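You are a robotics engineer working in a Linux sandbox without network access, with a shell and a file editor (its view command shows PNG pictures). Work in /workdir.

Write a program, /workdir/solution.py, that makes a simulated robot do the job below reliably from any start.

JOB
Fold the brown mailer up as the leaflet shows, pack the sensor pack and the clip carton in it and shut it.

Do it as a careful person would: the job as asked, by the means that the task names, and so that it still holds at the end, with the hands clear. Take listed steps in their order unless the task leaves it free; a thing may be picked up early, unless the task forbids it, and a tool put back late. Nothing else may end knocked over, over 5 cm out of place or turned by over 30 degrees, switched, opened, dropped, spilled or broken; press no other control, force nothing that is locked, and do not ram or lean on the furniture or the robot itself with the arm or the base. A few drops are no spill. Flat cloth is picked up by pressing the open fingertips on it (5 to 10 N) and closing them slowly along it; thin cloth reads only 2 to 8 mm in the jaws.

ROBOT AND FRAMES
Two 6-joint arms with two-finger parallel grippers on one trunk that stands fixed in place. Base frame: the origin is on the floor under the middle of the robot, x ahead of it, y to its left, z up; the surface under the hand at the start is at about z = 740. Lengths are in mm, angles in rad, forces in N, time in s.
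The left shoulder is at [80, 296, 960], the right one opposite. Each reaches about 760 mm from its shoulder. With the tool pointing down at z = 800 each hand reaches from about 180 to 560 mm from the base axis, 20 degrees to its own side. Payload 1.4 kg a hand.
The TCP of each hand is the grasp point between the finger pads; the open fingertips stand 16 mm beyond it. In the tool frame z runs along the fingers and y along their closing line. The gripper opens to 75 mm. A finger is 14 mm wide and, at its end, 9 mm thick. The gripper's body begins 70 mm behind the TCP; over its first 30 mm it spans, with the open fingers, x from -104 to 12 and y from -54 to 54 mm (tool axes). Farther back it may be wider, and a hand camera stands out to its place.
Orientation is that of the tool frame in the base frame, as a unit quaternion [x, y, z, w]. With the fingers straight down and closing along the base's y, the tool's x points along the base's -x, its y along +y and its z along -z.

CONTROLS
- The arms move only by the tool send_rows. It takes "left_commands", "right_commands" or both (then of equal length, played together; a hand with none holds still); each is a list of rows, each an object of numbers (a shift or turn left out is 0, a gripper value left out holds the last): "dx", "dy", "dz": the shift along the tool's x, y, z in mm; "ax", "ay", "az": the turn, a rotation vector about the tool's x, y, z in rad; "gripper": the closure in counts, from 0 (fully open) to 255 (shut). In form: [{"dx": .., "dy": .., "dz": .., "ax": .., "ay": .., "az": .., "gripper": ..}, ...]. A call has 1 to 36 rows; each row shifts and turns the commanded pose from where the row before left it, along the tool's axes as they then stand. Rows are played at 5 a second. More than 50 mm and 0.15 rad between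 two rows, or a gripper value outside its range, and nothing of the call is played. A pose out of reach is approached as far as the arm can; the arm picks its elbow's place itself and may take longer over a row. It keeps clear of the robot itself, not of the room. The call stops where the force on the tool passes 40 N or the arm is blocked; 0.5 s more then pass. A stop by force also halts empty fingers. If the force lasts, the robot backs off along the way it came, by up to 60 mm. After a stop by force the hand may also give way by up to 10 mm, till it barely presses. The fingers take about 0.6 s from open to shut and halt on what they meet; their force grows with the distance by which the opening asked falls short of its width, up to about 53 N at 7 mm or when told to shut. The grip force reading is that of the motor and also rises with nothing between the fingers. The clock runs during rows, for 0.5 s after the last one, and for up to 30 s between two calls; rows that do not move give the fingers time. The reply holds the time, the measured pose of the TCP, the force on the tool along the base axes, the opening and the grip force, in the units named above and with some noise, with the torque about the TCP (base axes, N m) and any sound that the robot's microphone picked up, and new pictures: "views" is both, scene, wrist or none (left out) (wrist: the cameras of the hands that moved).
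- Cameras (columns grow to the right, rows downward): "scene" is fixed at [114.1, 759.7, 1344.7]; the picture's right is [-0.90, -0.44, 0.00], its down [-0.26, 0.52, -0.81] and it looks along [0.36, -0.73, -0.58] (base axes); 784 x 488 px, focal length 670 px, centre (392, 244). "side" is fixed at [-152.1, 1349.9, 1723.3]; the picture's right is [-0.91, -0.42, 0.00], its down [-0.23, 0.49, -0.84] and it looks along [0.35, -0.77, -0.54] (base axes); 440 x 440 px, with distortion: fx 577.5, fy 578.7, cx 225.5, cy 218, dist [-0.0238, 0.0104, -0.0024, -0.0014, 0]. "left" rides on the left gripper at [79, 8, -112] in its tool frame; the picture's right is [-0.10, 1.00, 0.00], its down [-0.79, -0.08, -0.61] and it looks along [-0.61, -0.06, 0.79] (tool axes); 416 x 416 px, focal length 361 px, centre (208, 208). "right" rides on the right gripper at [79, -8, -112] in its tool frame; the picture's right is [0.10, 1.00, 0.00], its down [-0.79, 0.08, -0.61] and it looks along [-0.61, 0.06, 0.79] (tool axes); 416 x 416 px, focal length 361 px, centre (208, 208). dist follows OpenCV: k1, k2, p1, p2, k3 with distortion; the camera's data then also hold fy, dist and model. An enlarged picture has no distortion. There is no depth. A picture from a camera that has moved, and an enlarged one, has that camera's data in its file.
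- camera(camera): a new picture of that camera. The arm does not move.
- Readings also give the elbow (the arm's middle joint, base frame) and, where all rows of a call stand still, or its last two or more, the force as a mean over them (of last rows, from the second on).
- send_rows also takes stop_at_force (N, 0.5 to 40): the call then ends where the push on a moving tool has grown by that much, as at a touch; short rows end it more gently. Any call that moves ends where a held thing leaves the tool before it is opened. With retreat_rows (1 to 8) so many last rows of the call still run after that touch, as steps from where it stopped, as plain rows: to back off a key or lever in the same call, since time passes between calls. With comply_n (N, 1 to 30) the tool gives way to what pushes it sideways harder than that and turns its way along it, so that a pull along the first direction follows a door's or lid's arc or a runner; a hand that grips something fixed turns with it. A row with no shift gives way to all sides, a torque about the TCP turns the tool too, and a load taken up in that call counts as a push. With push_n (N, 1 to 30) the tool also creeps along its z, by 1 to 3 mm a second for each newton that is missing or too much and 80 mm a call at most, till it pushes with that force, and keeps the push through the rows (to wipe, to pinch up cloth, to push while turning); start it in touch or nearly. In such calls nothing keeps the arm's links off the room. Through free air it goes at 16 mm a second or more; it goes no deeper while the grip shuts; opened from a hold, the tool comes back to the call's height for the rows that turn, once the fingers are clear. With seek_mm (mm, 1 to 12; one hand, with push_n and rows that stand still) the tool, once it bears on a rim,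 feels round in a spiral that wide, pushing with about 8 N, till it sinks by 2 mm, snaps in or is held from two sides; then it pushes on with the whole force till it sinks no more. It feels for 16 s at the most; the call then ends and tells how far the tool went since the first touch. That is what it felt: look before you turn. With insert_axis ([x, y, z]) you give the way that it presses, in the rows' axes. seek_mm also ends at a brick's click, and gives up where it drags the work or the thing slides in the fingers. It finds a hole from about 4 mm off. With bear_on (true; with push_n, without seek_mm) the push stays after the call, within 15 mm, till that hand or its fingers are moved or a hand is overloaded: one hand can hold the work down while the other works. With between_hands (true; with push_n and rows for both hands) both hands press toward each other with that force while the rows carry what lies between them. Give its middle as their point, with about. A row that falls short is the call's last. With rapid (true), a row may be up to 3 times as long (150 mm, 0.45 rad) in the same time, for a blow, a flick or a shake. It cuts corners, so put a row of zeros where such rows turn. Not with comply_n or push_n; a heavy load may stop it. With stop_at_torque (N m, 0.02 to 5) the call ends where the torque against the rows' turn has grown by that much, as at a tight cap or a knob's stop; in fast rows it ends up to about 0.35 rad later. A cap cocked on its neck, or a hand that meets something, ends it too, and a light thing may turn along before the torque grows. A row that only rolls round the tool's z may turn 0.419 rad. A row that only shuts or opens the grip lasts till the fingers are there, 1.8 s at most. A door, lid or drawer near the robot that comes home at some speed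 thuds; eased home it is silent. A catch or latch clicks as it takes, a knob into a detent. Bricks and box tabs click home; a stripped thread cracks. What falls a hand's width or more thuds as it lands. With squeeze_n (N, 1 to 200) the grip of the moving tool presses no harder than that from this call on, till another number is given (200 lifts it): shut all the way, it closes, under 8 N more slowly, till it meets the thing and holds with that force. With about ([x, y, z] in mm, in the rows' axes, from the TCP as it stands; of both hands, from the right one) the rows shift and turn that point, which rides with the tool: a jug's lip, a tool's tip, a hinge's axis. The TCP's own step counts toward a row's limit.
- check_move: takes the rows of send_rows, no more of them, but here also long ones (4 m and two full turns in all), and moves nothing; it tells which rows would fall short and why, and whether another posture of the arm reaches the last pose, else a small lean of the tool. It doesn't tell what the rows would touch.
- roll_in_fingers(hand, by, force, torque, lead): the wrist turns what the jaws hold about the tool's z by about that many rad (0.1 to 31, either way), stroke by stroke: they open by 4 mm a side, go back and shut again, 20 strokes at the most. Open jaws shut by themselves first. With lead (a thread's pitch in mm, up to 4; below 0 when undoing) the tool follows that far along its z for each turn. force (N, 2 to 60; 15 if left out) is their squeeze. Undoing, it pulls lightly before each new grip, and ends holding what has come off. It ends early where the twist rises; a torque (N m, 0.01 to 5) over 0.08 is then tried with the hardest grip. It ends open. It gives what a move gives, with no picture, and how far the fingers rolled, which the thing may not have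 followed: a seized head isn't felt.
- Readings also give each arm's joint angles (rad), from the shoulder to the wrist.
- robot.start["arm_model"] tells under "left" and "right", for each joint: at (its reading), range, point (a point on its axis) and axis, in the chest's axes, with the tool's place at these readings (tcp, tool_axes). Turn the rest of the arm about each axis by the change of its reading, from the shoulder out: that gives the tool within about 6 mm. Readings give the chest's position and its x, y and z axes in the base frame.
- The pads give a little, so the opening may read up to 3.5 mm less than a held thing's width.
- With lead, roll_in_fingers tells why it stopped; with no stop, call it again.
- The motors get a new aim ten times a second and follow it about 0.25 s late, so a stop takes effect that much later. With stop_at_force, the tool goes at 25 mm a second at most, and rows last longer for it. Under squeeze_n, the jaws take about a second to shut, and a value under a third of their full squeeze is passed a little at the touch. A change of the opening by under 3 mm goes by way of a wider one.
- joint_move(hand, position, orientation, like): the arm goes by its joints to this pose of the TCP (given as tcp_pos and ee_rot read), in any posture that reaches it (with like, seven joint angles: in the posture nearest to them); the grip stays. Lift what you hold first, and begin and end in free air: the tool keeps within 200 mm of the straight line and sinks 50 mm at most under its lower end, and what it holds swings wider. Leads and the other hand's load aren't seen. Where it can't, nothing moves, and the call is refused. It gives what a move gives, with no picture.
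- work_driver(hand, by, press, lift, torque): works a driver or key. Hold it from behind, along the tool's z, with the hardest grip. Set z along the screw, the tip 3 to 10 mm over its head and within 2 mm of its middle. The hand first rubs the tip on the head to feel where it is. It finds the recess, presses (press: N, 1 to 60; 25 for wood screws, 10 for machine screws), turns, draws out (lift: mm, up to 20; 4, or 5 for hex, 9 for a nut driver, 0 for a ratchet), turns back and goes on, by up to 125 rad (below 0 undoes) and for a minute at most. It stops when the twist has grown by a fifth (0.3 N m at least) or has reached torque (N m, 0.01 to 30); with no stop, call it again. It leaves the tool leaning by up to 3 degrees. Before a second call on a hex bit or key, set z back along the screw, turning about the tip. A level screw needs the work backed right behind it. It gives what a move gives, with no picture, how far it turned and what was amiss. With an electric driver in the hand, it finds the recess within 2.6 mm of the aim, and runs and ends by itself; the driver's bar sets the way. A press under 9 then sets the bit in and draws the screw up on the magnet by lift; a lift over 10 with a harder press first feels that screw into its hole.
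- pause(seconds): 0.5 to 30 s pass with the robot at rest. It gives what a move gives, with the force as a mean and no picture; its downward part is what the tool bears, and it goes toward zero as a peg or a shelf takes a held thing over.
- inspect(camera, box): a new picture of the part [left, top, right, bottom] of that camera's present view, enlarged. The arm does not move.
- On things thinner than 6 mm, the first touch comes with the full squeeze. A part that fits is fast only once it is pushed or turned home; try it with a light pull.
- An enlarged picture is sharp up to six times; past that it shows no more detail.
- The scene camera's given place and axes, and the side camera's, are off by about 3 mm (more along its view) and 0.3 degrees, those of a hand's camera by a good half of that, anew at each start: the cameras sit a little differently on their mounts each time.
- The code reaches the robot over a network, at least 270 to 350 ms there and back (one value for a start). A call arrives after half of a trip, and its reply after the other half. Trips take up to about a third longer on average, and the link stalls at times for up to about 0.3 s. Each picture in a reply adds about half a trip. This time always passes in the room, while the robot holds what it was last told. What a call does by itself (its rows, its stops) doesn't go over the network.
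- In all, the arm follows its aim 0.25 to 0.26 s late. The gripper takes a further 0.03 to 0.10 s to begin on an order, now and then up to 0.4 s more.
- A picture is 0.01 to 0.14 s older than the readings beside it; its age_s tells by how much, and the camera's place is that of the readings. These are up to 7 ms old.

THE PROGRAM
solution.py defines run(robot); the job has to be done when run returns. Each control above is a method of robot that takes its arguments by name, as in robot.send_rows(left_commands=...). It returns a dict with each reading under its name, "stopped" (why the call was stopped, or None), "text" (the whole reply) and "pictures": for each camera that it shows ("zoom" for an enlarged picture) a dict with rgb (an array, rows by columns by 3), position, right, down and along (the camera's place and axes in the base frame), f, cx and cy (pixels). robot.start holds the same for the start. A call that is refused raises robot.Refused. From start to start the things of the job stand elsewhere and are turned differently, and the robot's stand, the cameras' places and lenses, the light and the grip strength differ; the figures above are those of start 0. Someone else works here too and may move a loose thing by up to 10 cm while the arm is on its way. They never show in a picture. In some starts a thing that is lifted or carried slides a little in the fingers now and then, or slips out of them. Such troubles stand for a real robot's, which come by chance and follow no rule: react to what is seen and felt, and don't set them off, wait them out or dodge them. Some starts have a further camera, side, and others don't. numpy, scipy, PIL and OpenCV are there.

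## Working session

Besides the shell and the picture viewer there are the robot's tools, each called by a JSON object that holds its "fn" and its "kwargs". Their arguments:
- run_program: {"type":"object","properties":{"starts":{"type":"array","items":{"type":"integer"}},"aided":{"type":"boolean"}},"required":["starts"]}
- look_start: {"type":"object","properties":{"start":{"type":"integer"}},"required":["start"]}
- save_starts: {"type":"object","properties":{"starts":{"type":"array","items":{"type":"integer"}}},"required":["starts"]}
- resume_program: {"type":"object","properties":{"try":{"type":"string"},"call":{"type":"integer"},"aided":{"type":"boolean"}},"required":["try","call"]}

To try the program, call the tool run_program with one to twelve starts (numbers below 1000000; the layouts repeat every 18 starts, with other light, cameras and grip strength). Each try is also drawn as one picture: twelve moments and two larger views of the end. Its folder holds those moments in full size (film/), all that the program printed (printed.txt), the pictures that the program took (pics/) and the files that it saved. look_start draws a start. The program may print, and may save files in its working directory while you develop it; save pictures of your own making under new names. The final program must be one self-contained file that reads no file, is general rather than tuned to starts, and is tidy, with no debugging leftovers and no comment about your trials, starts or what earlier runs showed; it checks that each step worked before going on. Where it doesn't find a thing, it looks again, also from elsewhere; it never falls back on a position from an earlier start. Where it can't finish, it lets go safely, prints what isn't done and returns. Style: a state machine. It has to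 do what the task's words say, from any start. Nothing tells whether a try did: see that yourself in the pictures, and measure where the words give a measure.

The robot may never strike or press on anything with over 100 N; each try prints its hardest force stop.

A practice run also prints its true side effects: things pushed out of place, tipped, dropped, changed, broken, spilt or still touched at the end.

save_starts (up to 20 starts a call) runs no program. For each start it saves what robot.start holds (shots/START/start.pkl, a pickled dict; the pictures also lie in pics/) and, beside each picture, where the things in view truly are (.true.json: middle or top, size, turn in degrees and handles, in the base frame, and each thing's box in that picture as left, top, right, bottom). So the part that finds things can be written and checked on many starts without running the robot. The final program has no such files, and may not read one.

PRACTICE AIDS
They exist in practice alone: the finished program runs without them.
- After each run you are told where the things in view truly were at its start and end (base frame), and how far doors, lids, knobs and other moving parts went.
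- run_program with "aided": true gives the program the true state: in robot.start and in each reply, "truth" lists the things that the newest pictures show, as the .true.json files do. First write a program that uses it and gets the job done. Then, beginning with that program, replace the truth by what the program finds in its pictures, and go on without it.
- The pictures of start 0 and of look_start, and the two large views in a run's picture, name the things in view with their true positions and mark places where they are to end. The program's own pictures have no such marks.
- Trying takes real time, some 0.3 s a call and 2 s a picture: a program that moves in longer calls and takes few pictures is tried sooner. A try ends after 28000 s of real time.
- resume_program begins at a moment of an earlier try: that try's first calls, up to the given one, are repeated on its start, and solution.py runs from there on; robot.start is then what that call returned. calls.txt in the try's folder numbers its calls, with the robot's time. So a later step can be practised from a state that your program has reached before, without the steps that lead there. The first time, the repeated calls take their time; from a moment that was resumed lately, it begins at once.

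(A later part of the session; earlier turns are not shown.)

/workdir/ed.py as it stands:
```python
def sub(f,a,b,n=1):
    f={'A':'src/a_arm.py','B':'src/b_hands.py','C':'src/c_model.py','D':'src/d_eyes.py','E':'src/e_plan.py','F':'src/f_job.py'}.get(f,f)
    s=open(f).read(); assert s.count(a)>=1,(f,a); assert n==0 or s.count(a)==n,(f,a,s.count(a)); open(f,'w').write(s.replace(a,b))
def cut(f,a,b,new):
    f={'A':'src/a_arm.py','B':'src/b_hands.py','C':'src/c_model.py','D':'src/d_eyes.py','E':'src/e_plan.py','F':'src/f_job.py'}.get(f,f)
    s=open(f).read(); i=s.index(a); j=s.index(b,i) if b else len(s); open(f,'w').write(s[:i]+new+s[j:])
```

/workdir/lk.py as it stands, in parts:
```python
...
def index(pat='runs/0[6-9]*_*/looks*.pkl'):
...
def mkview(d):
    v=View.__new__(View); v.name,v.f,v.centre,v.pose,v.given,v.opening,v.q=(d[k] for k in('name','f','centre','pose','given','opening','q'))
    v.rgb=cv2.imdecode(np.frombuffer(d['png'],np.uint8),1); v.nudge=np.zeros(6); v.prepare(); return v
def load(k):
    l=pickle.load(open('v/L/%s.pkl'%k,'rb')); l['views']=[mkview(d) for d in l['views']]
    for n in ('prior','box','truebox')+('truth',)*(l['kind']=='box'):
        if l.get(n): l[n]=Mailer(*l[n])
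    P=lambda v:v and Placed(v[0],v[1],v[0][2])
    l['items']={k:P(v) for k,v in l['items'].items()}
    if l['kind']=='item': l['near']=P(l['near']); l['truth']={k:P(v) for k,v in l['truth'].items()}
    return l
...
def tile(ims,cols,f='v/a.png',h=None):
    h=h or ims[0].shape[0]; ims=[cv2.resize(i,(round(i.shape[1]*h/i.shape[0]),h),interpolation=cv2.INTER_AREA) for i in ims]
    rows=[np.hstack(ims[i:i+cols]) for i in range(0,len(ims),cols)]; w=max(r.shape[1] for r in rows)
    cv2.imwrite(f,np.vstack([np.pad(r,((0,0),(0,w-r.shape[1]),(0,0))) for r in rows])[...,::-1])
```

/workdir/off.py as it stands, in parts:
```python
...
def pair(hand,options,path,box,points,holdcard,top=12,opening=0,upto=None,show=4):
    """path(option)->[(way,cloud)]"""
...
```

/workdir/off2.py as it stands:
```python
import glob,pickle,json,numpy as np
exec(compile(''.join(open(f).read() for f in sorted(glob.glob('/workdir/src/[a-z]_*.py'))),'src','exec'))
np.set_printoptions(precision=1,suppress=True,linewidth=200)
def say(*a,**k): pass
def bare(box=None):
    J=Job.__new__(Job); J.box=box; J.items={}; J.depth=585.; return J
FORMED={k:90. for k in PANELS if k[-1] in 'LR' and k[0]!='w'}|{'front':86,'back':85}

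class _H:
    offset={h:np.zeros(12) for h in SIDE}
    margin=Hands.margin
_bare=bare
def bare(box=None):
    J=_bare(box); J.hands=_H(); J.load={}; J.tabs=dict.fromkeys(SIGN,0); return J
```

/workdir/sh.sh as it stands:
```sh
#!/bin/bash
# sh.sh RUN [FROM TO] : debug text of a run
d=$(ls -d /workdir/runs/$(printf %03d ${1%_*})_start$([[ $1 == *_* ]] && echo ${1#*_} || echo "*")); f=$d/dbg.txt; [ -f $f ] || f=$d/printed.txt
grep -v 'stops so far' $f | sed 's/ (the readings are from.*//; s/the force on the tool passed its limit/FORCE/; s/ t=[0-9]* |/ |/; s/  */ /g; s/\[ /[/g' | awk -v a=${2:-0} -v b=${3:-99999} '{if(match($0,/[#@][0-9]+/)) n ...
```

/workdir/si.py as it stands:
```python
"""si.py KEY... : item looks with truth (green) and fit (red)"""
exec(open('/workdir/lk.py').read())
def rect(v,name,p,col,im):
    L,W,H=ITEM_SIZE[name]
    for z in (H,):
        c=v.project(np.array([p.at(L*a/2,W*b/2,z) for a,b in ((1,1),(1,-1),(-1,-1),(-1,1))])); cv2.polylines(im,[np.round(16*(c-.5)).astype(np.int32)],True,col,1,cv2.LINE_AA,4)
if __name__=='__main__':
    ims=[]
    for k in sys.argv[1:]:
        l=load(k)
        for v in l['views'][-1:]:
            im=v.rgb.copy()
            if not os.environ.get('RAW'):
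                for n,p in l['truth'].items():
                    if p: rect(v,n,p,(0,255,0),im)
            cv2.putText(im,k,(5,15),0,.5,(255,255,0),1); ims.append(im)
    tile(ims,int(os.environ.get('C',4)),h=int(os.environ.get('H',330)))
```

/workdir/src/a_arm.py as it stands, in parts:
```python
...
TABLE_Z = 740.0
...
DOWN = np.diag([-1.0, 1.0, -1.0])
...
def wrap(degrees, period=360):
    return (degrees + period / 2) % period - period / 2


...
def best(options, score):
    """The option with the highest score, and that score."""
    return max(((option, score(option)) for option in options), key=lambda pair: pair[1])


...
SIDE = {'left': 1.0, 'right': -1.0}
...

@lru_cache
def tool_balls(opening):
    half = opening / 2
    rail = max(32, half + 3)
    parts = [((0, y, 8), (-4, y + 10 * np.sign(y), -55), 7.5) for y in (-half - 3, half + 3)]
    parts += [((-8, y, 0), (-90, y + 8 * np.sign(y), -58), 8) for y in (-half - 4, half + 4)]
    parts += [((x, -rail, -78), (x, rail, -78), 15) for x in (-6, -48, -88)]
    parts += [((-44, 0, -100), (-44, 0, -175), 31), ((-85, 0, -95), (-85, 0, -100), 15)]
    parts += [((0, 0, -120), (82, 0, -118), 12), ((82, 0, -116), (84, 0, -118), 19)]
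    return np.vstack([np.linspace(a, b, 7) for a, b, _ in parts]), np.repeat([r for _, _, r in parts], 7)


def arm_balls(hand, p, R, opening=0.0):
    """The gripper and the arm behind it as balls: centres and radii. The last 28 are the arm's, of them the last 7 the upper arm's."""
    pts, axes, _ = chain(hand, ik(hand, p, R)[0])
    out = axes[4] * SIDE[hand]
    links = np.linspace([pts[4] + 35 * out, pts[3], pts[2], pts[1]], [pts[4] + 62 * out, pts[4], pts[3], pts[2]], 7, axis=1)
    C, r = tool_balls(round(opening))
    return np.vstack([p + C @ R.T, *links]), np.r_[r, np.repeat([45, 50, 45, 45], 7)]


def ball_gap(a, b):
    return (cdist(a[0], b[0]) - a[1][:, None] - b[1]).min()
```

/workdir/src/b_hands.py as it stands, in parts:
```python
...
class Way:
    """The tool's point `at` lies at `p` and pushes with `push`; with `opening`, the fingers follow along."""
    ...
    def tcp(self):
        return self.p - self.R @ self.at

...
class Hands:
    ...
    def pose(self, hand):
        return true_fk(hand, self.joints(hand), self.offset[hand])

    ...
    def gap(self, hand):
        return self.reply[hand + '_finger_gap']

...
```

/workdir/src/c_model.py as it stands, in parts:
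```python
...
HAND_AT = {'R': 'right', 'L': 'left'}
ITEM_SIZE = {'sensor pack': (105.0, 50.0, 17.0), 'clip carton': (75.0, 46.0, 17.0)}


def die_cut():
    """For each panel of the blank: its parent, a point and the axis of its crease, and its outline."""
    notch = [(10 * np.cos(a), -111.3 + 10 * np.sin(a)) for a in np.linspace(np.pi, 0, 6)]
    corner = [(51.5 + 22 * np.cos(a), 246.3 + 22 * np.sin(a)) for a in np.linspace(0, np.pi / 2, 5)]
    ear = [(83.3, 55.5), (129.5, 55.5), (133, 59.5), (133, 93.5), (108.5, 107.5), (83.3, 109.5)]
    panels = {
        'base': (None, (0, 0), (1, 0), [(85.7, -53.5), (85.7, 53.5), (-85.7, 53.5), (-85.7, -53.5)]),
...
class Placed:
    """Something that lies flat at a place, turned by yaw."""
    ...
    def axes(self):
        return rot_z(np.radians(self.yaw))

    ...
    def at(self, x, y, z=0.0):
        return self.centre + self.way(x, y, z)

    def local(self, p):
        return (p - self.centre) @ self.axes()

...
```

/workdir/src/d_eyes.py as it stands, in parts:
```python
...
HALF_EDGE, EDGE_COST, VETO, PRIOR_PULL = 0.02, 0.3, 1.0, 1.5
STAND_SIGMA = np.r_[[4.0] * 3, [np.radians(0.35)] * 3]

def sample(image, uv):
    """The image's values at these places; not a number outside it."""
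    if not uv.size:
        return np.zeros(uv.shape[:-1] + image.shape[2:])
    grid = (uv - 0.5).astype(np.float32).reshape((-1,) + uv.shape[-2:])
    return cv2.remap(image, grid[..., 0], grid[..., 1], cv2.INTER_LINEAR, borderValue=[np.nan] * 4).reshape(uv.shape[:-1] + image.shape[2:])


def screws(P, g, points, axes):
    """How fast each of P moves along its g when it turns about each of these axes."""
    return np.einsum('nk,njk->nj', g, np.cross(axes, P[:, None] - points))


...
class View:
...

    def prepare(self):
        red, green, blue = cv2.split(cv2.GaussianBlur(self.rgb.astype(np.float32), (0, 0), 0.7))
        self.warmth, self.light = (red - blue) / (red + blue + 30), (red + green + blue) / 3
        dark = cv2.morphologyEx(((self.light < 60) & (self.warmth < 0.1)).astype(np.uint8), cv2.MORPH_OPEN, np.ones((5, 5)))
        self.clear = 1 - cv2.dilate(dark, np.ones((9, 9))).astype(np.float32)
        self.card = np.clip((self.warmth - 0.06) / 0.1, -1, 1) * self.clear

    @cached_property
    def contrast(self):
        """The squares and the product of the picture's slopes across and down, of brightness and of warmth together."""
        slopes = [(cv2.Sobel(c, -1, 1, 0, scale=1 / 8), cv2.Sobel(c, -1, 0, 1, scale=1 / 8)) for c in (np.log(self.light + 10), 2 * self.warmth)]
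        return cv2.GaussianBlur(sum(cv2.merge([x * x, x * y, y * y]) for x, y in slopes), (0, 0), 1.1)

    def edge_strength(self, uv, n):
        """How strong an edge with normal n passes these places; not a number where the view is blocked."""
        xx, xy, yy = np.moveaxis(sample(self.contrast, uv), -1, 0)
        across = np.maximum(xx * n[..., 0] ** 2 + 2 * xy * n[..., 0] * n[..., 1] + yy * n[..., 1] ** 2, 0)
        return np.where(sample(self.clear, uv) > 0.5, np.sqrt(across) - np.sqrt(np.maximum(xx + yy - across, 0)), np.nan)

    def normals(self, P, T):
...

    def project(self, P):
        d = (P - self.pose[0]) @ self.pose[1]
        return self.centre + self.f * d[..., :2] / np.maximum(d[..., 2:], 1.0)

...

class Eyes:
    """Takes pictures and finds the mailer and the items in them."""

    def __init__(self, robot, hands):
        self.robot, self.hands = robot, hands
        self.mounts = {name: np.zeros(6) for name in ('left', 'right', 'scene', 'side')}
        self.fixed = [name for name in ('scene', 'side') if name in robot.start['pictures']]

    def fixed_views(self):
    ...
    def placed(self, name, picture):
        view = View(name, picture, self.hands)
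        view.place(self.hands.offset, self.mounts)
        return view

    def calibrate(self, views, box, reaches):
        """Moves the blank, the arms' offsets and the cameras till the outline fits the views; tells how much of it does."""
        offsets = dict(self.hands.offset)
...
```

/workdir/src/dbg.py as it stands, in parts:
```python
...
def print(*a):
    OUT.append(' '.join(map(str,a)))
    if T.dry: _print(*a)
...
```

View /workdir/v/a.png

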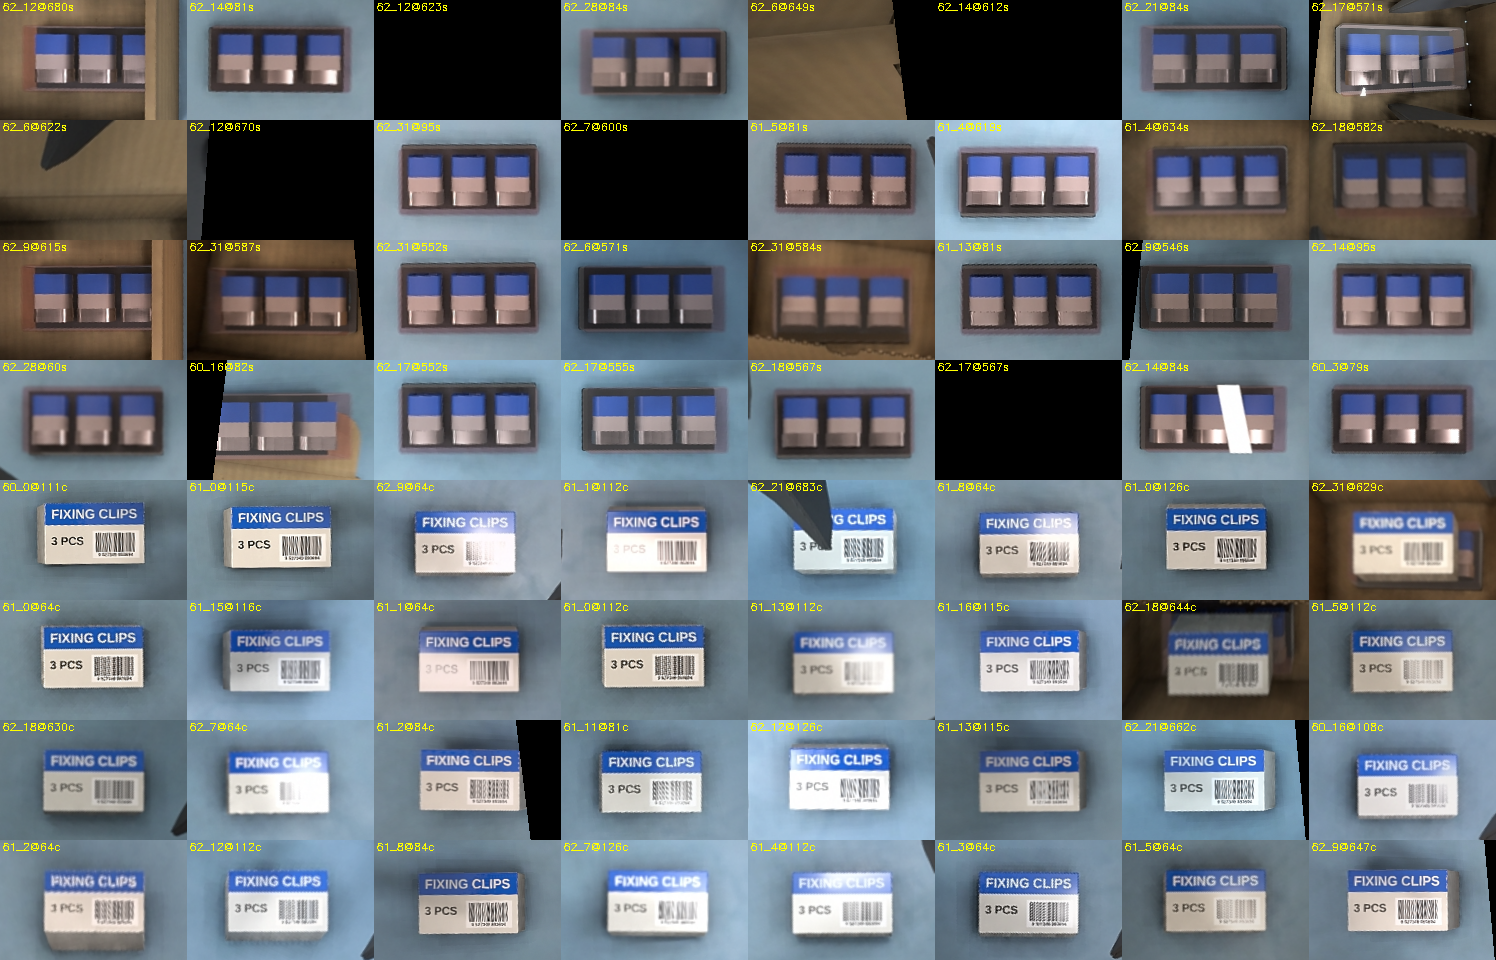

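```bash
cd /workdir && export OMP_NUM_THREADS=1 OPENBLAS_NUM_THREADS=1 && cat > t1.py <<'E'
exec(open('/workdir/lk.py').read())
I=index()
K=[k for k,v in I.items() if v[0]=='item' and v[2]]
ims=[]
for c,zs in (('s',(12,14,17)),('c',(17,))):
  for z in zs:
    A=[]
    for k in [k for k in K if k[-1]==c and int(k.split('@')[1][:-1])<150]:
        l=load(k); p=l['truth'][l['name']]
        if len(l['views'])>1 or not p: continue
        v=l['views'][0]
        X,Y=np.meshgrid(np.arange(-60,60.1,.5),np.arange(35,-35.1,-.5))
        P=p.centre+np.stack([X,Y,0*X+z],-1)@p.axes().T
        A.append(np.log(sample(v.rgb.astype(np.float32),v.project(P))+10))
    A=np.array(A); A=A[np.isfinite(A).all((1,2,3))]
    M=A.mean(0)
    for it in range(2):
        B=[]; sh=[]
        for a in A:
            r=cv2.matchTemplate(np.pad(a,((12,12),(12,12),(0,0)),'edge'),M,cv2.TM_CCOEFF_NORMED); i=np.array(np.unravel_index(r.argmax(),r.shape))-12
            B.append(np.roll(a,-i,(0,1))); sh.append(i/2)
        M=np.median(B,0)
    print(c,z,len(A),np.mean(sh,0),np.std(sh,0))
    im=cv2.resize((np.exp(M)-10).astype(np.uint8),None,fx=3,fy=3)
    for x in range(-60,61,10): cv2.line(im,(int((x+60)*6+1),0),(int((x+60)*6+1),12+8*(x==0)),(255,255,0))
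    for y in range(-30,31,10): cv2.line(im,(0,int((35-y)*6+1)),(12+8*(y==0),int((35-y)*6+1)),(255,255,0))
    ims.append(im)
    f=lambda x,y:(np.exp(M[int((35-y)*2)-2:int((35-y)*2)+3,int((x+60)*2)-2:int((x+60)*2)+3].mean((0,1)))-10).round()
    print([(x,y,f(x,y)) for x,y in ([(0,9),(0,-5),(0,-16),(15,0),(0,22),(50,0),(0,32)] if c=='s' else [(0,21),(0,14),(-20,-14),(15,-9),(-20,-4),(0,32)])])
tile(ims,2)
E
python3 t1.py
```

```text
s 12 89 [ 0.1 -0.1] [1.3 1.3]
[(0, 9, array([ 68.,  85., 148.], dtype=float32)), (0, -5, array([172., 146., 138.], dtype=float32)), (0, -16, array([131., 113., 109.], dtype=float32)), (15, 0, array([46., 39., 38.], dtype=float32)), (0, 22, array([60., 55., 55.], dtype=float32)), (50, 0, array([75., 66., 68.], dtype=float32)), (0, 32, array([108., 125., 140.], dtype=float32))]
s 14 89 [ 0.1 -0.1] [1.3 1.5]
[(0, 9, array([ 68.,  85., 148.], dtype=float32)), (0, -5, array([172., 146., 138.], dtype=float32)), (0, -16, array([131., 112., 107.], dtype=float32)), (15, 0, array([45., 39., 37.], dtype=float32)), (0, 22, array([62., 57., 58.], dtype=float32)), (50, 0, array([80., 71., 73.], dtype=float32)), (0, 32, array([109., 126., 140.], dtype=float32))]
s 17 89 [ 0.2 -0.1] [1.4 2. ]
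[(0, 9, array([ 68.,  85., 148.], dtype=float32)), (0, -5, array([172., 146., 138.], dtype=float32)), (0, -16, array([129., 111., 106.], dtype=float32)), (15, 0, array([45., 39., 37.], dtype=float32)), (0, 22, array([65., 59., 60.], dtype=float32)), (50, 0, array([88., 78., 81.], dtype=float32)), (0, 32, array([109., 127., 141.], dtype=float32))]
c 17 91 [-0.3  0.3] [1.7 1.6]
[(0, 21, array([ 63.,  98., 176.], dtype=float32)), (0, 14, array([105., 135., 193.], dtype=float32)), (-20, -14, array([218., 209., 198.], dtype=float32)), (15, -9, array([156., 153., 153.], dtype=float32)), (-20, -4, array([161., 156., 150.], dtype=float32)), (0, 32, array([102., 122., 136.], dtype=float32))]
```

View /workdir/v/a.png

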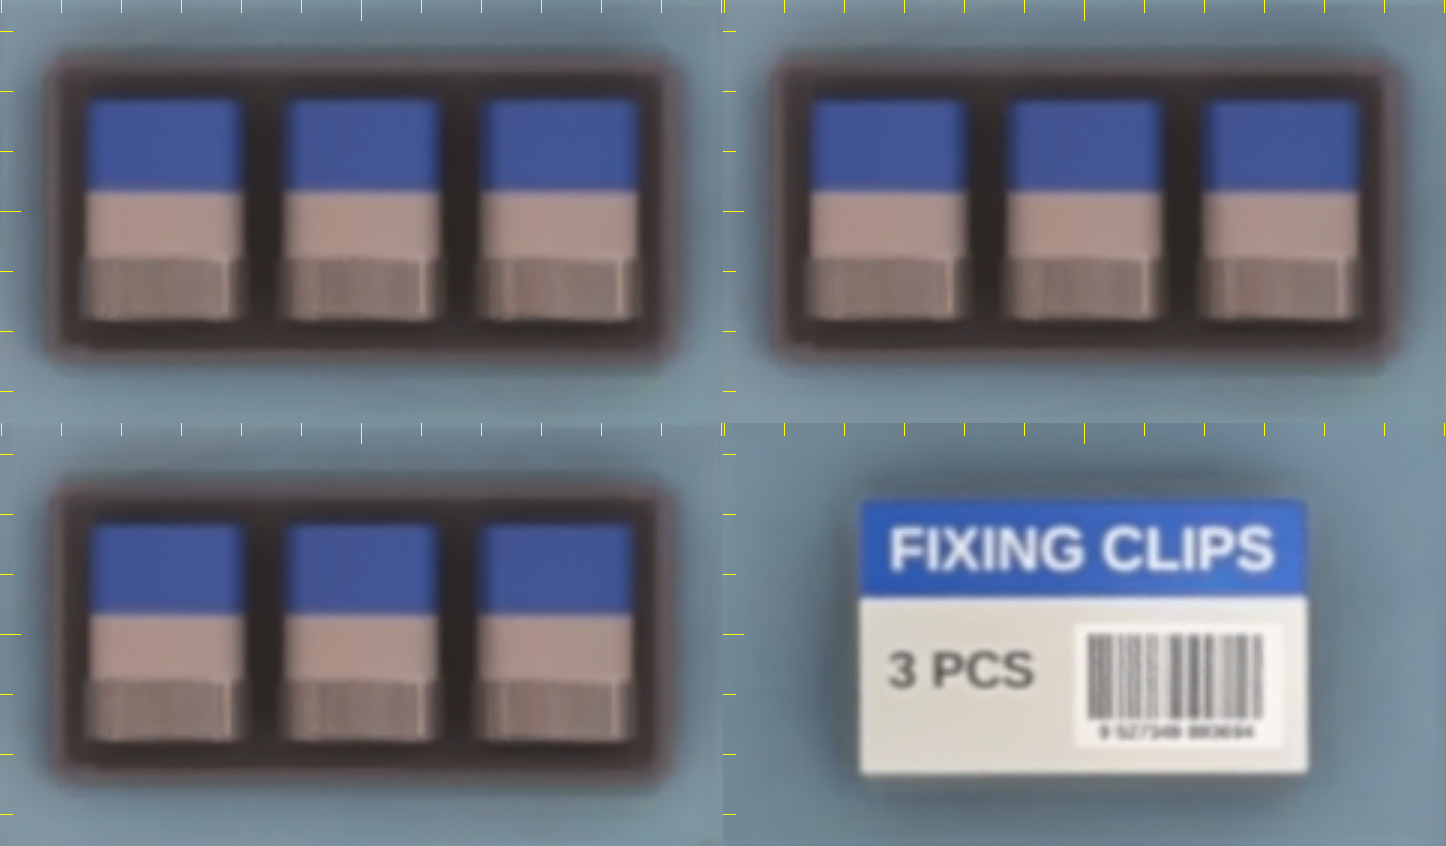

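```bash
cd /workdir && export OMP_NUM_THREADS=1 OPENBLAS_NUM_THREADS=1 && python3 - <<'E'
from ed import *
sub('C',"""ITEM_SIZE = {'sensor pack': (105.0, 50.0, 17.0), 'clip carton': (75.0, 46.0, 17.0)}
""","""ITEM_SIZE = {'sensor pack': (105.0, 50.0, 17.0), 'clip carton': (75.0, 46.0, 17.0)}
# The height of an item's face, and its look: the colour of its ground, and rectangles (x, y, length, width, colour) on that.
ITEM_FACE = {
    'sensor pack': (13.0, (50, 43, 42), [(x, *cell) for x in (-33, 0, 33) for cell in (
        (11, 26, 15, (68, 85, 148)), (-2.5, 26, 11, (170, 146, 138)), (-13, 26, 10, (130, 112, 107)))]),
    'clip carton': (17.0, (105, 115, 120), [(0, 0, 75, 46, (215, 209, 200)), (0, 14.5, 75, 17, (55, 95, 180)), (0, 14.5, 63, 7, (150, 168, 205)),
                                            (-20, -6, 24, 6, (165, 160, 155)), (15.5, -7.5, 29, 15, (160, 157, 155))]),
}
""")
sub('D',"""    def edge_strength(self""","""    @cached_property
    def tones(self):
        return tones(cv2.GaussianBlur(self.rgb.astype(np.float32), (0, 0), 1.0))

    def edge_strength(self""")
sub('D',"""def screws(""","""def tones(rgb):
    \"\"\"Lightness and blueness, on scales that exposure and colour cast only shift.\"\"\"
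    red, green, blue = np.moveaxis(np.log(rgb + 10), -1, 0)
    return np.stack([(red + green + blue) / 3, blue - red], -1).astype(np.float32)


def screws(""")
sub('D',"""class Eyes:""","""@lru_cache
def item_pattern(name, cell):
    \"\"\"The tones of an item's face less their means, a pixel to the cell (mm).\"\"\"
    _, ground, patches = ITEM_FACE[name]
    reach = [round((max(abs(p[k]) + p[k + 2] / 2 for p in patches) + 4) / cell) for k in (0, 1)]
    x, y = np.meshgrid(*(cell * np.arange(-n, n + 1) for n in reach), indexing='ij')
    face = np.tile(np.array(ground, float), x.shape + (1,))
    for px, py, length, width, colour in patches:
        cover = np.clip((length / 2 - np.abs(x - px)) / 2.5 + 0.5, 0, 1) * np.clip((width / 2 - np.abs(y - py)) / 2.5 + 0.5, 0, 1)
        face += cover[..., None] * (colour - face)
    return tones(face) - tones(face).mean((0, 1))


def match_item(view, name, around, reach, cell, turns):
    \"\"\"How well (up to 1) an item's face is seen within reach (mm) of a place and at these turns from it, and where it is seen best.\"\"\"
    pattern, found = item_pattern(name, cell), []
    size, n = pattern.shape[:2], round(reach / cell)
    grid = np.stack(np.meshgrid(*(cell * np.arange(-n - k // 2, n + k // 2 + 1) for k in size), [ITEM_FACE[name][0]], indexing='ij'), -1)[:, :, 0]
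    for turn in turns:
        frame = Placed(around.centre, around.yaw + turn, around.centre[2])
        seen = np.nan_to_num(sample(view.tones, view.project(frame.centre + grid @ frame.axes().T)))
        mean, square = (cv2.blur(image, size[::-1], anchor=(0, 0))[:2 * n + 1, :2 * n + 1] for image in (seen, seen ** 2))
        spread = (square - mean ** 2).sum(-1) * size[0] * size[1]
        score = cv2.matchTemplate(seen, pattern, cv2.TM_CCORR) / np.sqrt((pattern ** 2).sum() * (spread + 0.05 * (pattern ** 2).sum()))
        i, j = np.unravel_index(score.argmax(), score.shape)
        found.append((score[i, j], Placed(frame.at(cell * (i - n), cell * (j - n)), frame.yaw, around.centre[2])))
    return max(found, key=lambda pair: pair[0])


class Eyes:""")
open('src/d_eyes.py','a').close()
s=open('src/d_eyes.py').read().rstrip('\n')
s+='''

    def spot_item(self, name, views, others):
        """The place where the views show an item, on the table or on one of these others; None if they do not show it."""
        found = []
        for view in views:
            position, along = view.pose[0], view.pose[1][:, 2]
            distance = (TABLE_Z - position[2]) / min(along[2], -0.5)
            _, place = match_item(view, name, Placed(position + distance * along, 0), min(0.7 * distance, 450), 3.0, range(0, 360, 10))
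            if any(np.linalg.norm(other.centre - place.centre) < 50 for other in others):
                place.centre += 18 * (position - place.centre) / (position - place.centre)[2]
            found.append(match_item(view, name, place, 10, 1.0, np.arange(-9, 9.1, 1.5)))
        score, place = max(found, key=lambda pair: pair[0])
        self.score = score
        return place if score > ITEM_MATCH else None


'''
s=s.replace("STAND_SIGMA = ","ITEM_MATCH = 0.0\nSTAND_SIGMA = ",1)
open('src/d_eyes.py','w').write(s)
E
cat > evi.py <<'E'
"""evi.py PATTERN [every]: item looks"""
exec(open('/workdir/lk.py').read())
import re,multiprocessing as mp
cv2.setNumThreads(1)
args=[a for a in sys.argv[1:] if '=' not in a]
for a in sys.argv[1:]:
    if '=' in a: exec(a)
I=index(); keys=[k for k,v in I.items() if v[0]=='item' and v[2] and re.search(args[0],k)][::int(args[1]) if len(args)>1 else 1]
def one(k):
    l=load(k); E=Eyes.__new__(Eyes); out=[]
    for name in ([l['name']] if len(l['views'])>1 else ITEM_SIZE):
        t0=time.process_time(); f=E.spot_item(name,l['views'],[p for n,p in l['truth'].items() if n!=name and p and p.centre[2]<750]); dt=time.process_time()-t0
        t=l['truth'][name]
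        if not t: continue
        vis=any(((u>15)&(u<np.array(v.rgb.shape[1::-1])-15)).all() for v in l['views'] for u in [v.project(t.at(0,0,17))])
        out.append((k,name[0],name==l['name'],len(l['views']),vis,E.score,dt,t.local(f.centre),wrap(f.yaw-t.yaw),t.centre))
    return out
if __name__=='__main__':
    with mp.Pool(2) as p: R=sum(p.map(one,keys,1),[])
    pickle.dump(R,open('v/evi.pkl','wb'))
    for c in 'sc':
      for many in (0,1):
        S=[r for r in R if r[1]==c and (r[3]>1)==many]; ok=[r for r in S if np.linalg.norm(r[7][:2])<(8,25)[many] and abs(r[8])<8]; no=[r for r in S if not any(r is o for o in ok)]
        if not ok: continue
        print(c,many,len(S),'t %.1f'%np.mean([r[6] for r in S]),'ok',len(ok),np.percentile([r[5] for r in ok],[0,2,10,50]).round(2).tolist(),'err',np.std([[*r[7],r[8]] for r in ok],0),'no',len(no),no and np.percentile([r[5] for r in no],[50,90,100]).round(2).tolist())
        print('  low ok:',' '.join('%s%s=%.2f'%(r[0],'' if r[2] else '*',r[5]) for r in sorted(ok,key=lambda r:r[5])[:8]))
        print('  high no:',' '.join('%s%s=%.2f%s'%(r[0],'' if r[2] else '*',r[5],r[7].round()) for r in sorted(no,key=lambda r:-r[5])[:6]))
        print('  missed:',' '.join('%s=%.2f'%(r[0],r[5]) for r in no if r[2] and r[4]))
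E
time python3 evi.py .
```

```text
s 0 288 t 0.3 ok 141 [0.43, 0.76, 0.86, 0.89] err [1.4 1.4 0.8 0.6] no 147 [0.44, 0.59, 0.64]
  low ok: 62_7@643s=0.43 62_14@84s=0.57 61_3@675s=0.68 62_12@680s=0.78 62_9@615s=0.80 62_17@624s=0.82 61_3@651s=0.83 62_6@60s=0.85
  high no: 61_16@84s=0.64[34. -0. -2.] 60_16@82s=0.64[32. -4. -2.] 61_0@126c*=0.61[  46. 1041.    0.] 60_0@122c*=0.61[  64. 1039.    0.] 62_6@95c*=0.61[-1004.  -452.     0.] 62_12@126c*=0.61[  -31. -1019.     0.]
  missed: 60_16@82s=0.64 61_16@84s=0.64 62_12@627s=0.56 62_14@616s=0.57 62_17@571s=0.52 62_6@622s=0.43 62_6@625s=0.34 62_6@646s=0.53 62_6@649s=0.40 62_7@604s=0.48 62_9@562s=0.55
s 1 26 t 3.8 ok 26 [0.73, 0.76, 0.78, 0.82] err [1.3 1.7 0.5 0.8] no 0 []
  low ok: 62_12@56s=0.73 62_28@56s=0.78 61_11@56s=0.78 61_2@56s=0.78 62_17@56s=0.79 61_3@56s=0.79 60_3@56s=0.79 62_9@56s=0.80
  high no: 
  missed: 
c 0 288 t 0.3 ok 121 [0.63, 0.65, 0.74, 0.84] err [1.7 1.6 0.2 0.7] no 167 [0.54, 0.63, 0.72]
  low ok: 61_4@64c=0.63 61_4@112c=0.63 61_13@126c=0.63 62_14@64c=0.67 62_14@112c=0.67 62_31@126c=0.69 61_8@64c=0.70 62_31@615c=0.71
  high no: 61_4@651c=0.72[-101.  210.    0.] 62_21@683c=0.71[ 31. 202.   0.] 62_14@616s*=0.69[  17. -756.    0.] 62_12@627s*=0.68[-19. 747.   0.] 60_0@82s*=0.65[-78. 387.   0.] 62_7@604s*=0.65[  11. -758.    0.]
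  missed: 61_4@651c=0.72 62_21@683c=0.71 62_9@668c=0.62
c 1 26 t 3.6 ok 24 [0.68, 0.69, 0.74, 0.84] err [1.5 1.4 0.  0.4] no 2 [0.66, 0.67, 0.67]
  low ok: 61_11@60c=0.68 62_12@60c=0.70 62_21@60c=0.73 61_8@60c=0.76 62_6@60c=0.76 61_3@60c=0.76 60_3@60c=0.76 62_31@60c=0.77
  high no: 60_10@60c=0.67[103. 509.   0.] 61_10@60c=0.66[103. 508.   0.]
  missed: 60_10@60c=0.67 61_10@60c=0.66
real	3m2.490s
user	5m49.577s
sys	0m9.470s
```

```bash
cd /workdir && export OMP_NUM_THREADS=1 OPENBLAS_NUM_THREADS=1 && C=5 H=290 python3 si.py 62_7@643s 62_14@84s 61_16@84s 62_12@627s 62_14@616s 62_17@571s 62_6@622s 62_6@646s 62_9@562s 61_4@64c 61_13@126c 61_4@651c 62_21@683c 62_9@668c 60_0@82s
```

```text
(no output)
```

View /workdir/v/a.png

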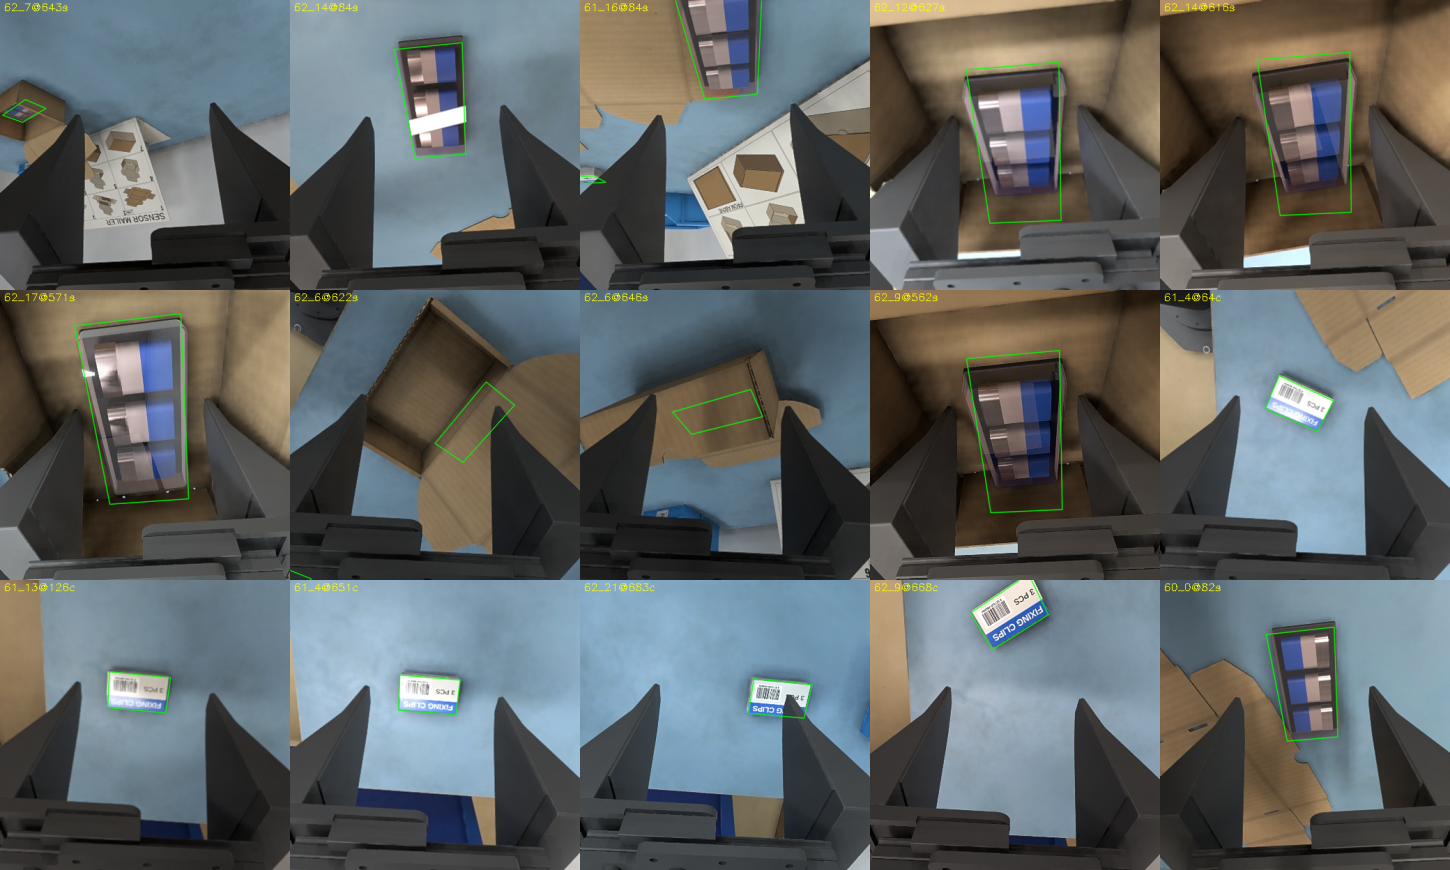

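```bash
cd /workdir && export OMP_NUM_THREADS=1 OPENBLAS_NUM_THREADS=1 && python3 - <<'E'
from ed import *
cut('D','@lru_cache\ndef item_pattern','class Eyes:','''def relief(image, cell):
    """The slopes of a picture's tones along its two axes, the steep ones flattened."""
    smooth = cv2.GaussianBlur(image, (0, 0), max(0.9, BLUR / cell))
    return [np.nan_to_num(np.tanh(slope / (cell * STEEP))) for slope in np.gradient(smooth, axis=(0, 1))]


@lru_cache
def item_pattern(name, cell):
    """The relief of an item's face, a pixel to the cell (mm)."""
    _, ground, patches = ITEM_FACE[name]
    reach = [round((max(abs(p[k]) + p[k + 2] / 2 for p in patches) + 3) / cell) for k in (0, 1)]
    x, y = np.meshgrid(*(cell * np.arange(-n, n + 1) for n in reach), indexing='ij')
    face = np.tile(np.array(ground, float), x.shape + (1,))
    for px, py, length, width, colour in patches:
        cover = np.clip((length / 2 - np.abs(x - px)) / 2.5 + 0.5, 0, 1) * np.clip((width / 2 - np.abs(y - py)) / 2.5 + 0.5, 0, 1)
        face += cover[..., None] * (colour - face)
    return relief(tones(face), cell)


def match_item(view, name, around, reach, cell, turns):
    """How well (up to 1) an item's face is seen within reach (mm) of a place and at these turns from it, and where it is seen best."""
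    patterns, found = item_pattern(name, cell), []
    size, n = patterns[0].shape[:2], round(reach / cell)
    grid = np.stack(np.meshgrid(*(cell * np.arange(-n - k // 2, n + k // 2 + 1) for k in size), [ITEM_FACE[name][0]], indexing='ij'), -1)[:, :, 0]
    for turn in turns:
        frame, score = Placed(around.centre, around.yaw + turn, around.centre[2]), 1
        for seen, pattern in zip(relief(sample(view.tones, view.project(frame.centre + grid @ frame.axes().T)), cell), patterns):
            power = cv2.boxFilter((seen ** 2).sum(-1), -1, size[::-1], anchor=(0, 0), normalize=False)[:2 * n + 1, :2 * n + 1]
            score = score * np.maximum(2 * cv2.matchTemplate(seen, pattern, cv2.TM_CCORR) / (power + (pattern ** 2).sum()), 0)
        i, j = np.unravel_index(score.argmax(), score.shape)
        found.append((score[i, j] ** 0.5, Placed(frame.at(cell * (i - n), cell * (j - n)), frame.yaw, around.centre[2])))
    return max(found, key=lambda pair: pair[0])


''')
sub('D','ITEM_MATCH = 0.0','ITEM_MATCH, BLUR, STEEP = 0.0, 1.5, 0.05')
E
time python3 evi.py . 2
```

```text
s 0 144 t 0.5 ok 73 [0.5, 0.72, 0.76, 0.79] err [1.4 1.5 0.9 0.5] no 71 [0.33, 0.36, 0.45]
  low ok: 62_7@643s=0.50 60_16@82s=0.72 61_16@84s=0.73 61_3@81s=0.74 62_17@624s=0.74 60_3@60s=0.75 61_0@60s=0.76 60_10@78s=0.76
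  high no: 62_12@627s=0.45[  38.   -4. -168.] 62_9@562s=0.40[  40.   -6. -168.] 62_17@667c*=0.38[-150.  340.   -2.] 62_7@600s=0.37[-485.  272. -188.] 62_31@115c*=0.36[ 115. -638.    0.] 62_6@625s=0.36[-202.  -11.    0.]
  missed: 62_12@627s=0.45 62_6@625s=0.36 62_6@649s=0.22 62_9@562s=0.40
s 1 13 t 6.0 ok 13 [0.72, 0.72, 0.72, 0.77] err [1.  1.5 0.  0.6] no 0 []
  low ok: 61_3@56s=0.72 62_9@56s=0.72 62_28@56s=0.72 61_8@56s=0.76 62_17@56s=0.76 60_10@56s=0.77 62_31@56s=0.77 62_21@56s=0.78
  high no: 
  missed: 
c 0 144 t 0.5 ok 61 [0.65, 0.67, 0.7, 0.78] err [1.7 1.5 0.2 0.5] no 83 [0.27, 0.34, 0.38]
  low ok: 62_12@126c=0.65 61_15@127c=0.67 61_2@84c=0.67 62_17@667c=0.68 62_31@629c=0.69 62_17@653c=0.70 61_11@119c=0.70 61_13@126c=0.71
  high no: 61_4@634s*=0.38[-236. -259.    0.] 62_21@81s*=0.36[ -72. -391.    0.] 61_15@85s*=0.35[-371.  556.    0.] 62_7@584s*=0.35[-222. -273.    0.] 61_3@647s*=0.35[-224. -281.    0.] 62_12@60s*=0.35[-481.   57.    0.]
  missed: 
c 1 13 t 5.9 ok 13 [0.44, 0.47, 0.61, 0.81] err [0.8 1.7 0.  0.5] no 0 []
  low ok: 60_10@60c=0.44 62_21@60c=0.59 61_3@60c=0.68 61_11@60c=0.68 62_31@60c=0.70 61_8@60c=0.76 62_14@60c=0.81 62_28@60c=0.81
  high no: 
  missed: 
real	2m31.408s
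user	4m56.680s
sys	0m1.613s
```

```bash
cd /workdir && export OMP_NUM_THREADS=1 OPENBLAS_NUM_THREADS=1 && ./sh.sh 62_28 60 | tail -22; python3 tr.py 62_28 84 100 left "sensor pack" 2>&1 | cut -c1-170; grep -h "left the tool\|slipped\|slid" runs/06*/dbg.txt | cut -c1-140 | sort | uniq -c | sort -rn | head -20; cat tr.py
```

```text
@78 PARK SENSOR PACK | 307,-120,-141 
 #81 pick left 0 25 
 #86 held [-188.1 -266. 0.4] err[1.8 -2.9 -2.1] F[-0.3 0.4 0.4] g49 | 307,-120,-141 
 >>#87 stopped in row 5 (left hand): the held thing left the tool; the commanded pose is now the measured one
park sensor pack: the arm was stopped: stopped in row 5 (left hand): the held thing left the tool; the commanded pose is now the measured one
@103 PARK SENSOR PACK | 307,-120,-141 
Traceback (most recent call last):
 File "solution.py", line 1784, in run
 try: exp() if 'exp' in globals() else J.run()
 ~~~~~^^
 File "solution.py", line 1651, in run
 action()
 ~~~~~~^^
 File "solution.py", line 1390, in park
 s, things = np.sign(self.items[name].centre[1]), [item_points(*item) for item in self.items.items() if item[0] != name]
 ~~~~~~~~~~^^^^^^
KeyError: 'sensor pack'

END #103 t=256 cpu=4 real=3582..3713 | 307,-120,-141 
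84 l 263,234,836 g75 F1,-1,0 | box 301,-117,741 y-141 t0 | 283,207,748 y130 t0
85 l 277,212,758 g75 F0,1,1 | box 301,-117,741 y-141 t0 | 283,207,748 y130 t0
86 l 276,212,757 g49 F0,-0,0 | box 301,-117,741 y-141 t0 | 281,205,749 y130 t0
87 l 281,210,847 g32 F2,-2,0 | box 301,-117,741 y-141 t0 | 282,205,748 y133 t0
88 l 281,211,847 g46 F0,0,1 | box 301,-117,741 y-141 t0 | 282,205,748 y133 t0
89 l 282,210,889 g46 F-2,-0,-1 | box 301,-117,741 y-141 t0 | 282,205,748 y133 t0
90 l 292,344,944 g46 F-1,-0,-1 | box 301,-117,741 y-141 t0 | 282,205,748 y133 t0
91 l 292,343,945 g0 F0,-0,-0 | box 301,-117,741 y-141 t0 | 282,205,748 y133 t0
92 l 298,48,950 g0 F-0,0,0 | box 301,-117,741 y-141 t0 | 282,205,748 y133 t0
93 l 298,48,950 g0 F-1,1,0 | box 301,-117,741 y-141 t0 | 282,205,748 y133 t0
94 l 222,-58,964 g0 F-1,2,-1 | box 301,-117,741 y-141 t0 | 282,205,748 y133 t0
95 l 222,-58,964 g0 F-1,1,-0 | box 301,-117,741 y-141 t0 | 282,205,748 y133 t0
96 l 293,344,947 g0 F-0,-0,-1 | box 301,-117,741 y-141 t0 | 282,205,748 y133 t0
97 l 292,344,947 g0 F1,0,-0 | box 301,-117,741 y-141 t0 | 282,205,748 y133 t0
98 l 292,344,947 g0 F-1,0,1 | box 301,-117,741 y-141 t0 | 282,205,748 y133 t0
99 l 292,344,947 g0 F1,0,1 | box 301,-117,741 y-141 t0 | 282,205,748 y133 t0
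100 l 292,344,947 g0 F0,0,-0 | box 301,-117,741 y-141 t0 | 282,205,748 y133 t0
      1 roll side R: the arm was stopped: stopped in row 4 (right hand): the held thing left the tool; the commanded pose is now the measured one
      1 park sensor pack: the arm was stopped: stopped in row 5 (left hand): the held thing left the tool; the commanded pose is now the measured on
      1   >>#87 stopped in row 5 (left hand): the held thing left the tool; the commanded pose is now the measured one
      1   >>#422 stopped in row 4 (right hand): the held thing left the tool; the commanded pose is now the measured one
"""tr.py RUN_START A B [hand] [thing]: per-call trace"""
import pickle,sys,numpy as np
r,s=sys.argv[1].split('_'); a,b=map(int,sys.argv[2:4]); hs=sys.argv[4].split(',') if len(sys.argv)>4 else ['left','right']; th=sys.argv[5:] 
for e in pickle.load(open('runs/%03d_start%s/log.pkl'%(int(r),s),'rb')):
    e=pickle.loads(e)
    if a<=e['n']<=b and 'left_tcp_pos' in e:
        f=lambda v:','.join('%.0f'%x for x in v); T=e['things']; m=T.get('brown mailer')
        print(e['n'],' '.join('%s %s g%.0f F%s'%(h[0],f(e[h+'_tcp_pos']),e[h+'_finger_gap'],f(e[h+'_ft_force'])) for h in hs),'| box %s y%.0f t%s'%(f(m[1]),m[2],m[3]) if m else '',*['| %s'%(T[t][0] if T[t][0] is not None else '%s y%.0f t%s'%(f(T[t][1]),T[t][2],T[t][3])) for t in th])
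```

```bash
cd /workdir && export OMP_NUM_THREADS=1 OPENBLAS_NUM_THREADS=1 && python3 - <<'E'
from ed import *
sub('D',"ITEM_MATCH, BLUR, STEEP = 0.0, 1.5, 0.05","ITEM_MATCH, BLUR, STEEP = 0.48, 1.5, 0.05")
sub('D',"""    def project(self, P):""","""    def hide(self, centres, radii):
        \"\"\"Leaves out what these balls cover.\"\"\"
        for uv, depth, radius in zip(self.project(centres), (centres - self.pose[0]) @ self.pose[1][:, 2], radii):
            if depth > 100:
                cv2.circle(self.clear, tuple(map(int, uv)), int((radius + 10) * self.f[0] / depth), 0, -1)
        self.card *= self.clear

    def project(self, P):""")
sub('D',"""        view.place(self.hands.offset, self.mounts)
        return view
""","""        view.place(self.hands.offset, self.mounts)
        for hand in set(SIDE) - {name}:
            view.hide(*arm_balls(hand, *self.hands.pose(hand), self.hands.gap(hand)))
        return view
""")
sub('lk.py',"v.prepare(); return v","""v.prepare()
    for h in set(SIDE)-{v.name}:
        w=Way(np.array([300,340*SIDE[h],930.]),DOWN); v.hide(*arm_balls(h,w.tcp(),w.R))
    return v""")
E
cat > t1.py <<'E'
exec(open('/workdir/lk.py').read())
ims=[]
for k in sys.argv[1:]:
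    l=load(k)
    for v in l['views']:
        if v.name in SIDE: continue
        im=v.rgb.copy(); im[v.clear==0]=im[v.clear==0]//2+np.uint8([80,0,0]); ims.append(im)
tile(ims,3,h=330)
E
python3 t1.py 61_1@300 61_13@307 61_2@276 61_8@297 62_14@530 62_18@596
```

```text
(no output)
```

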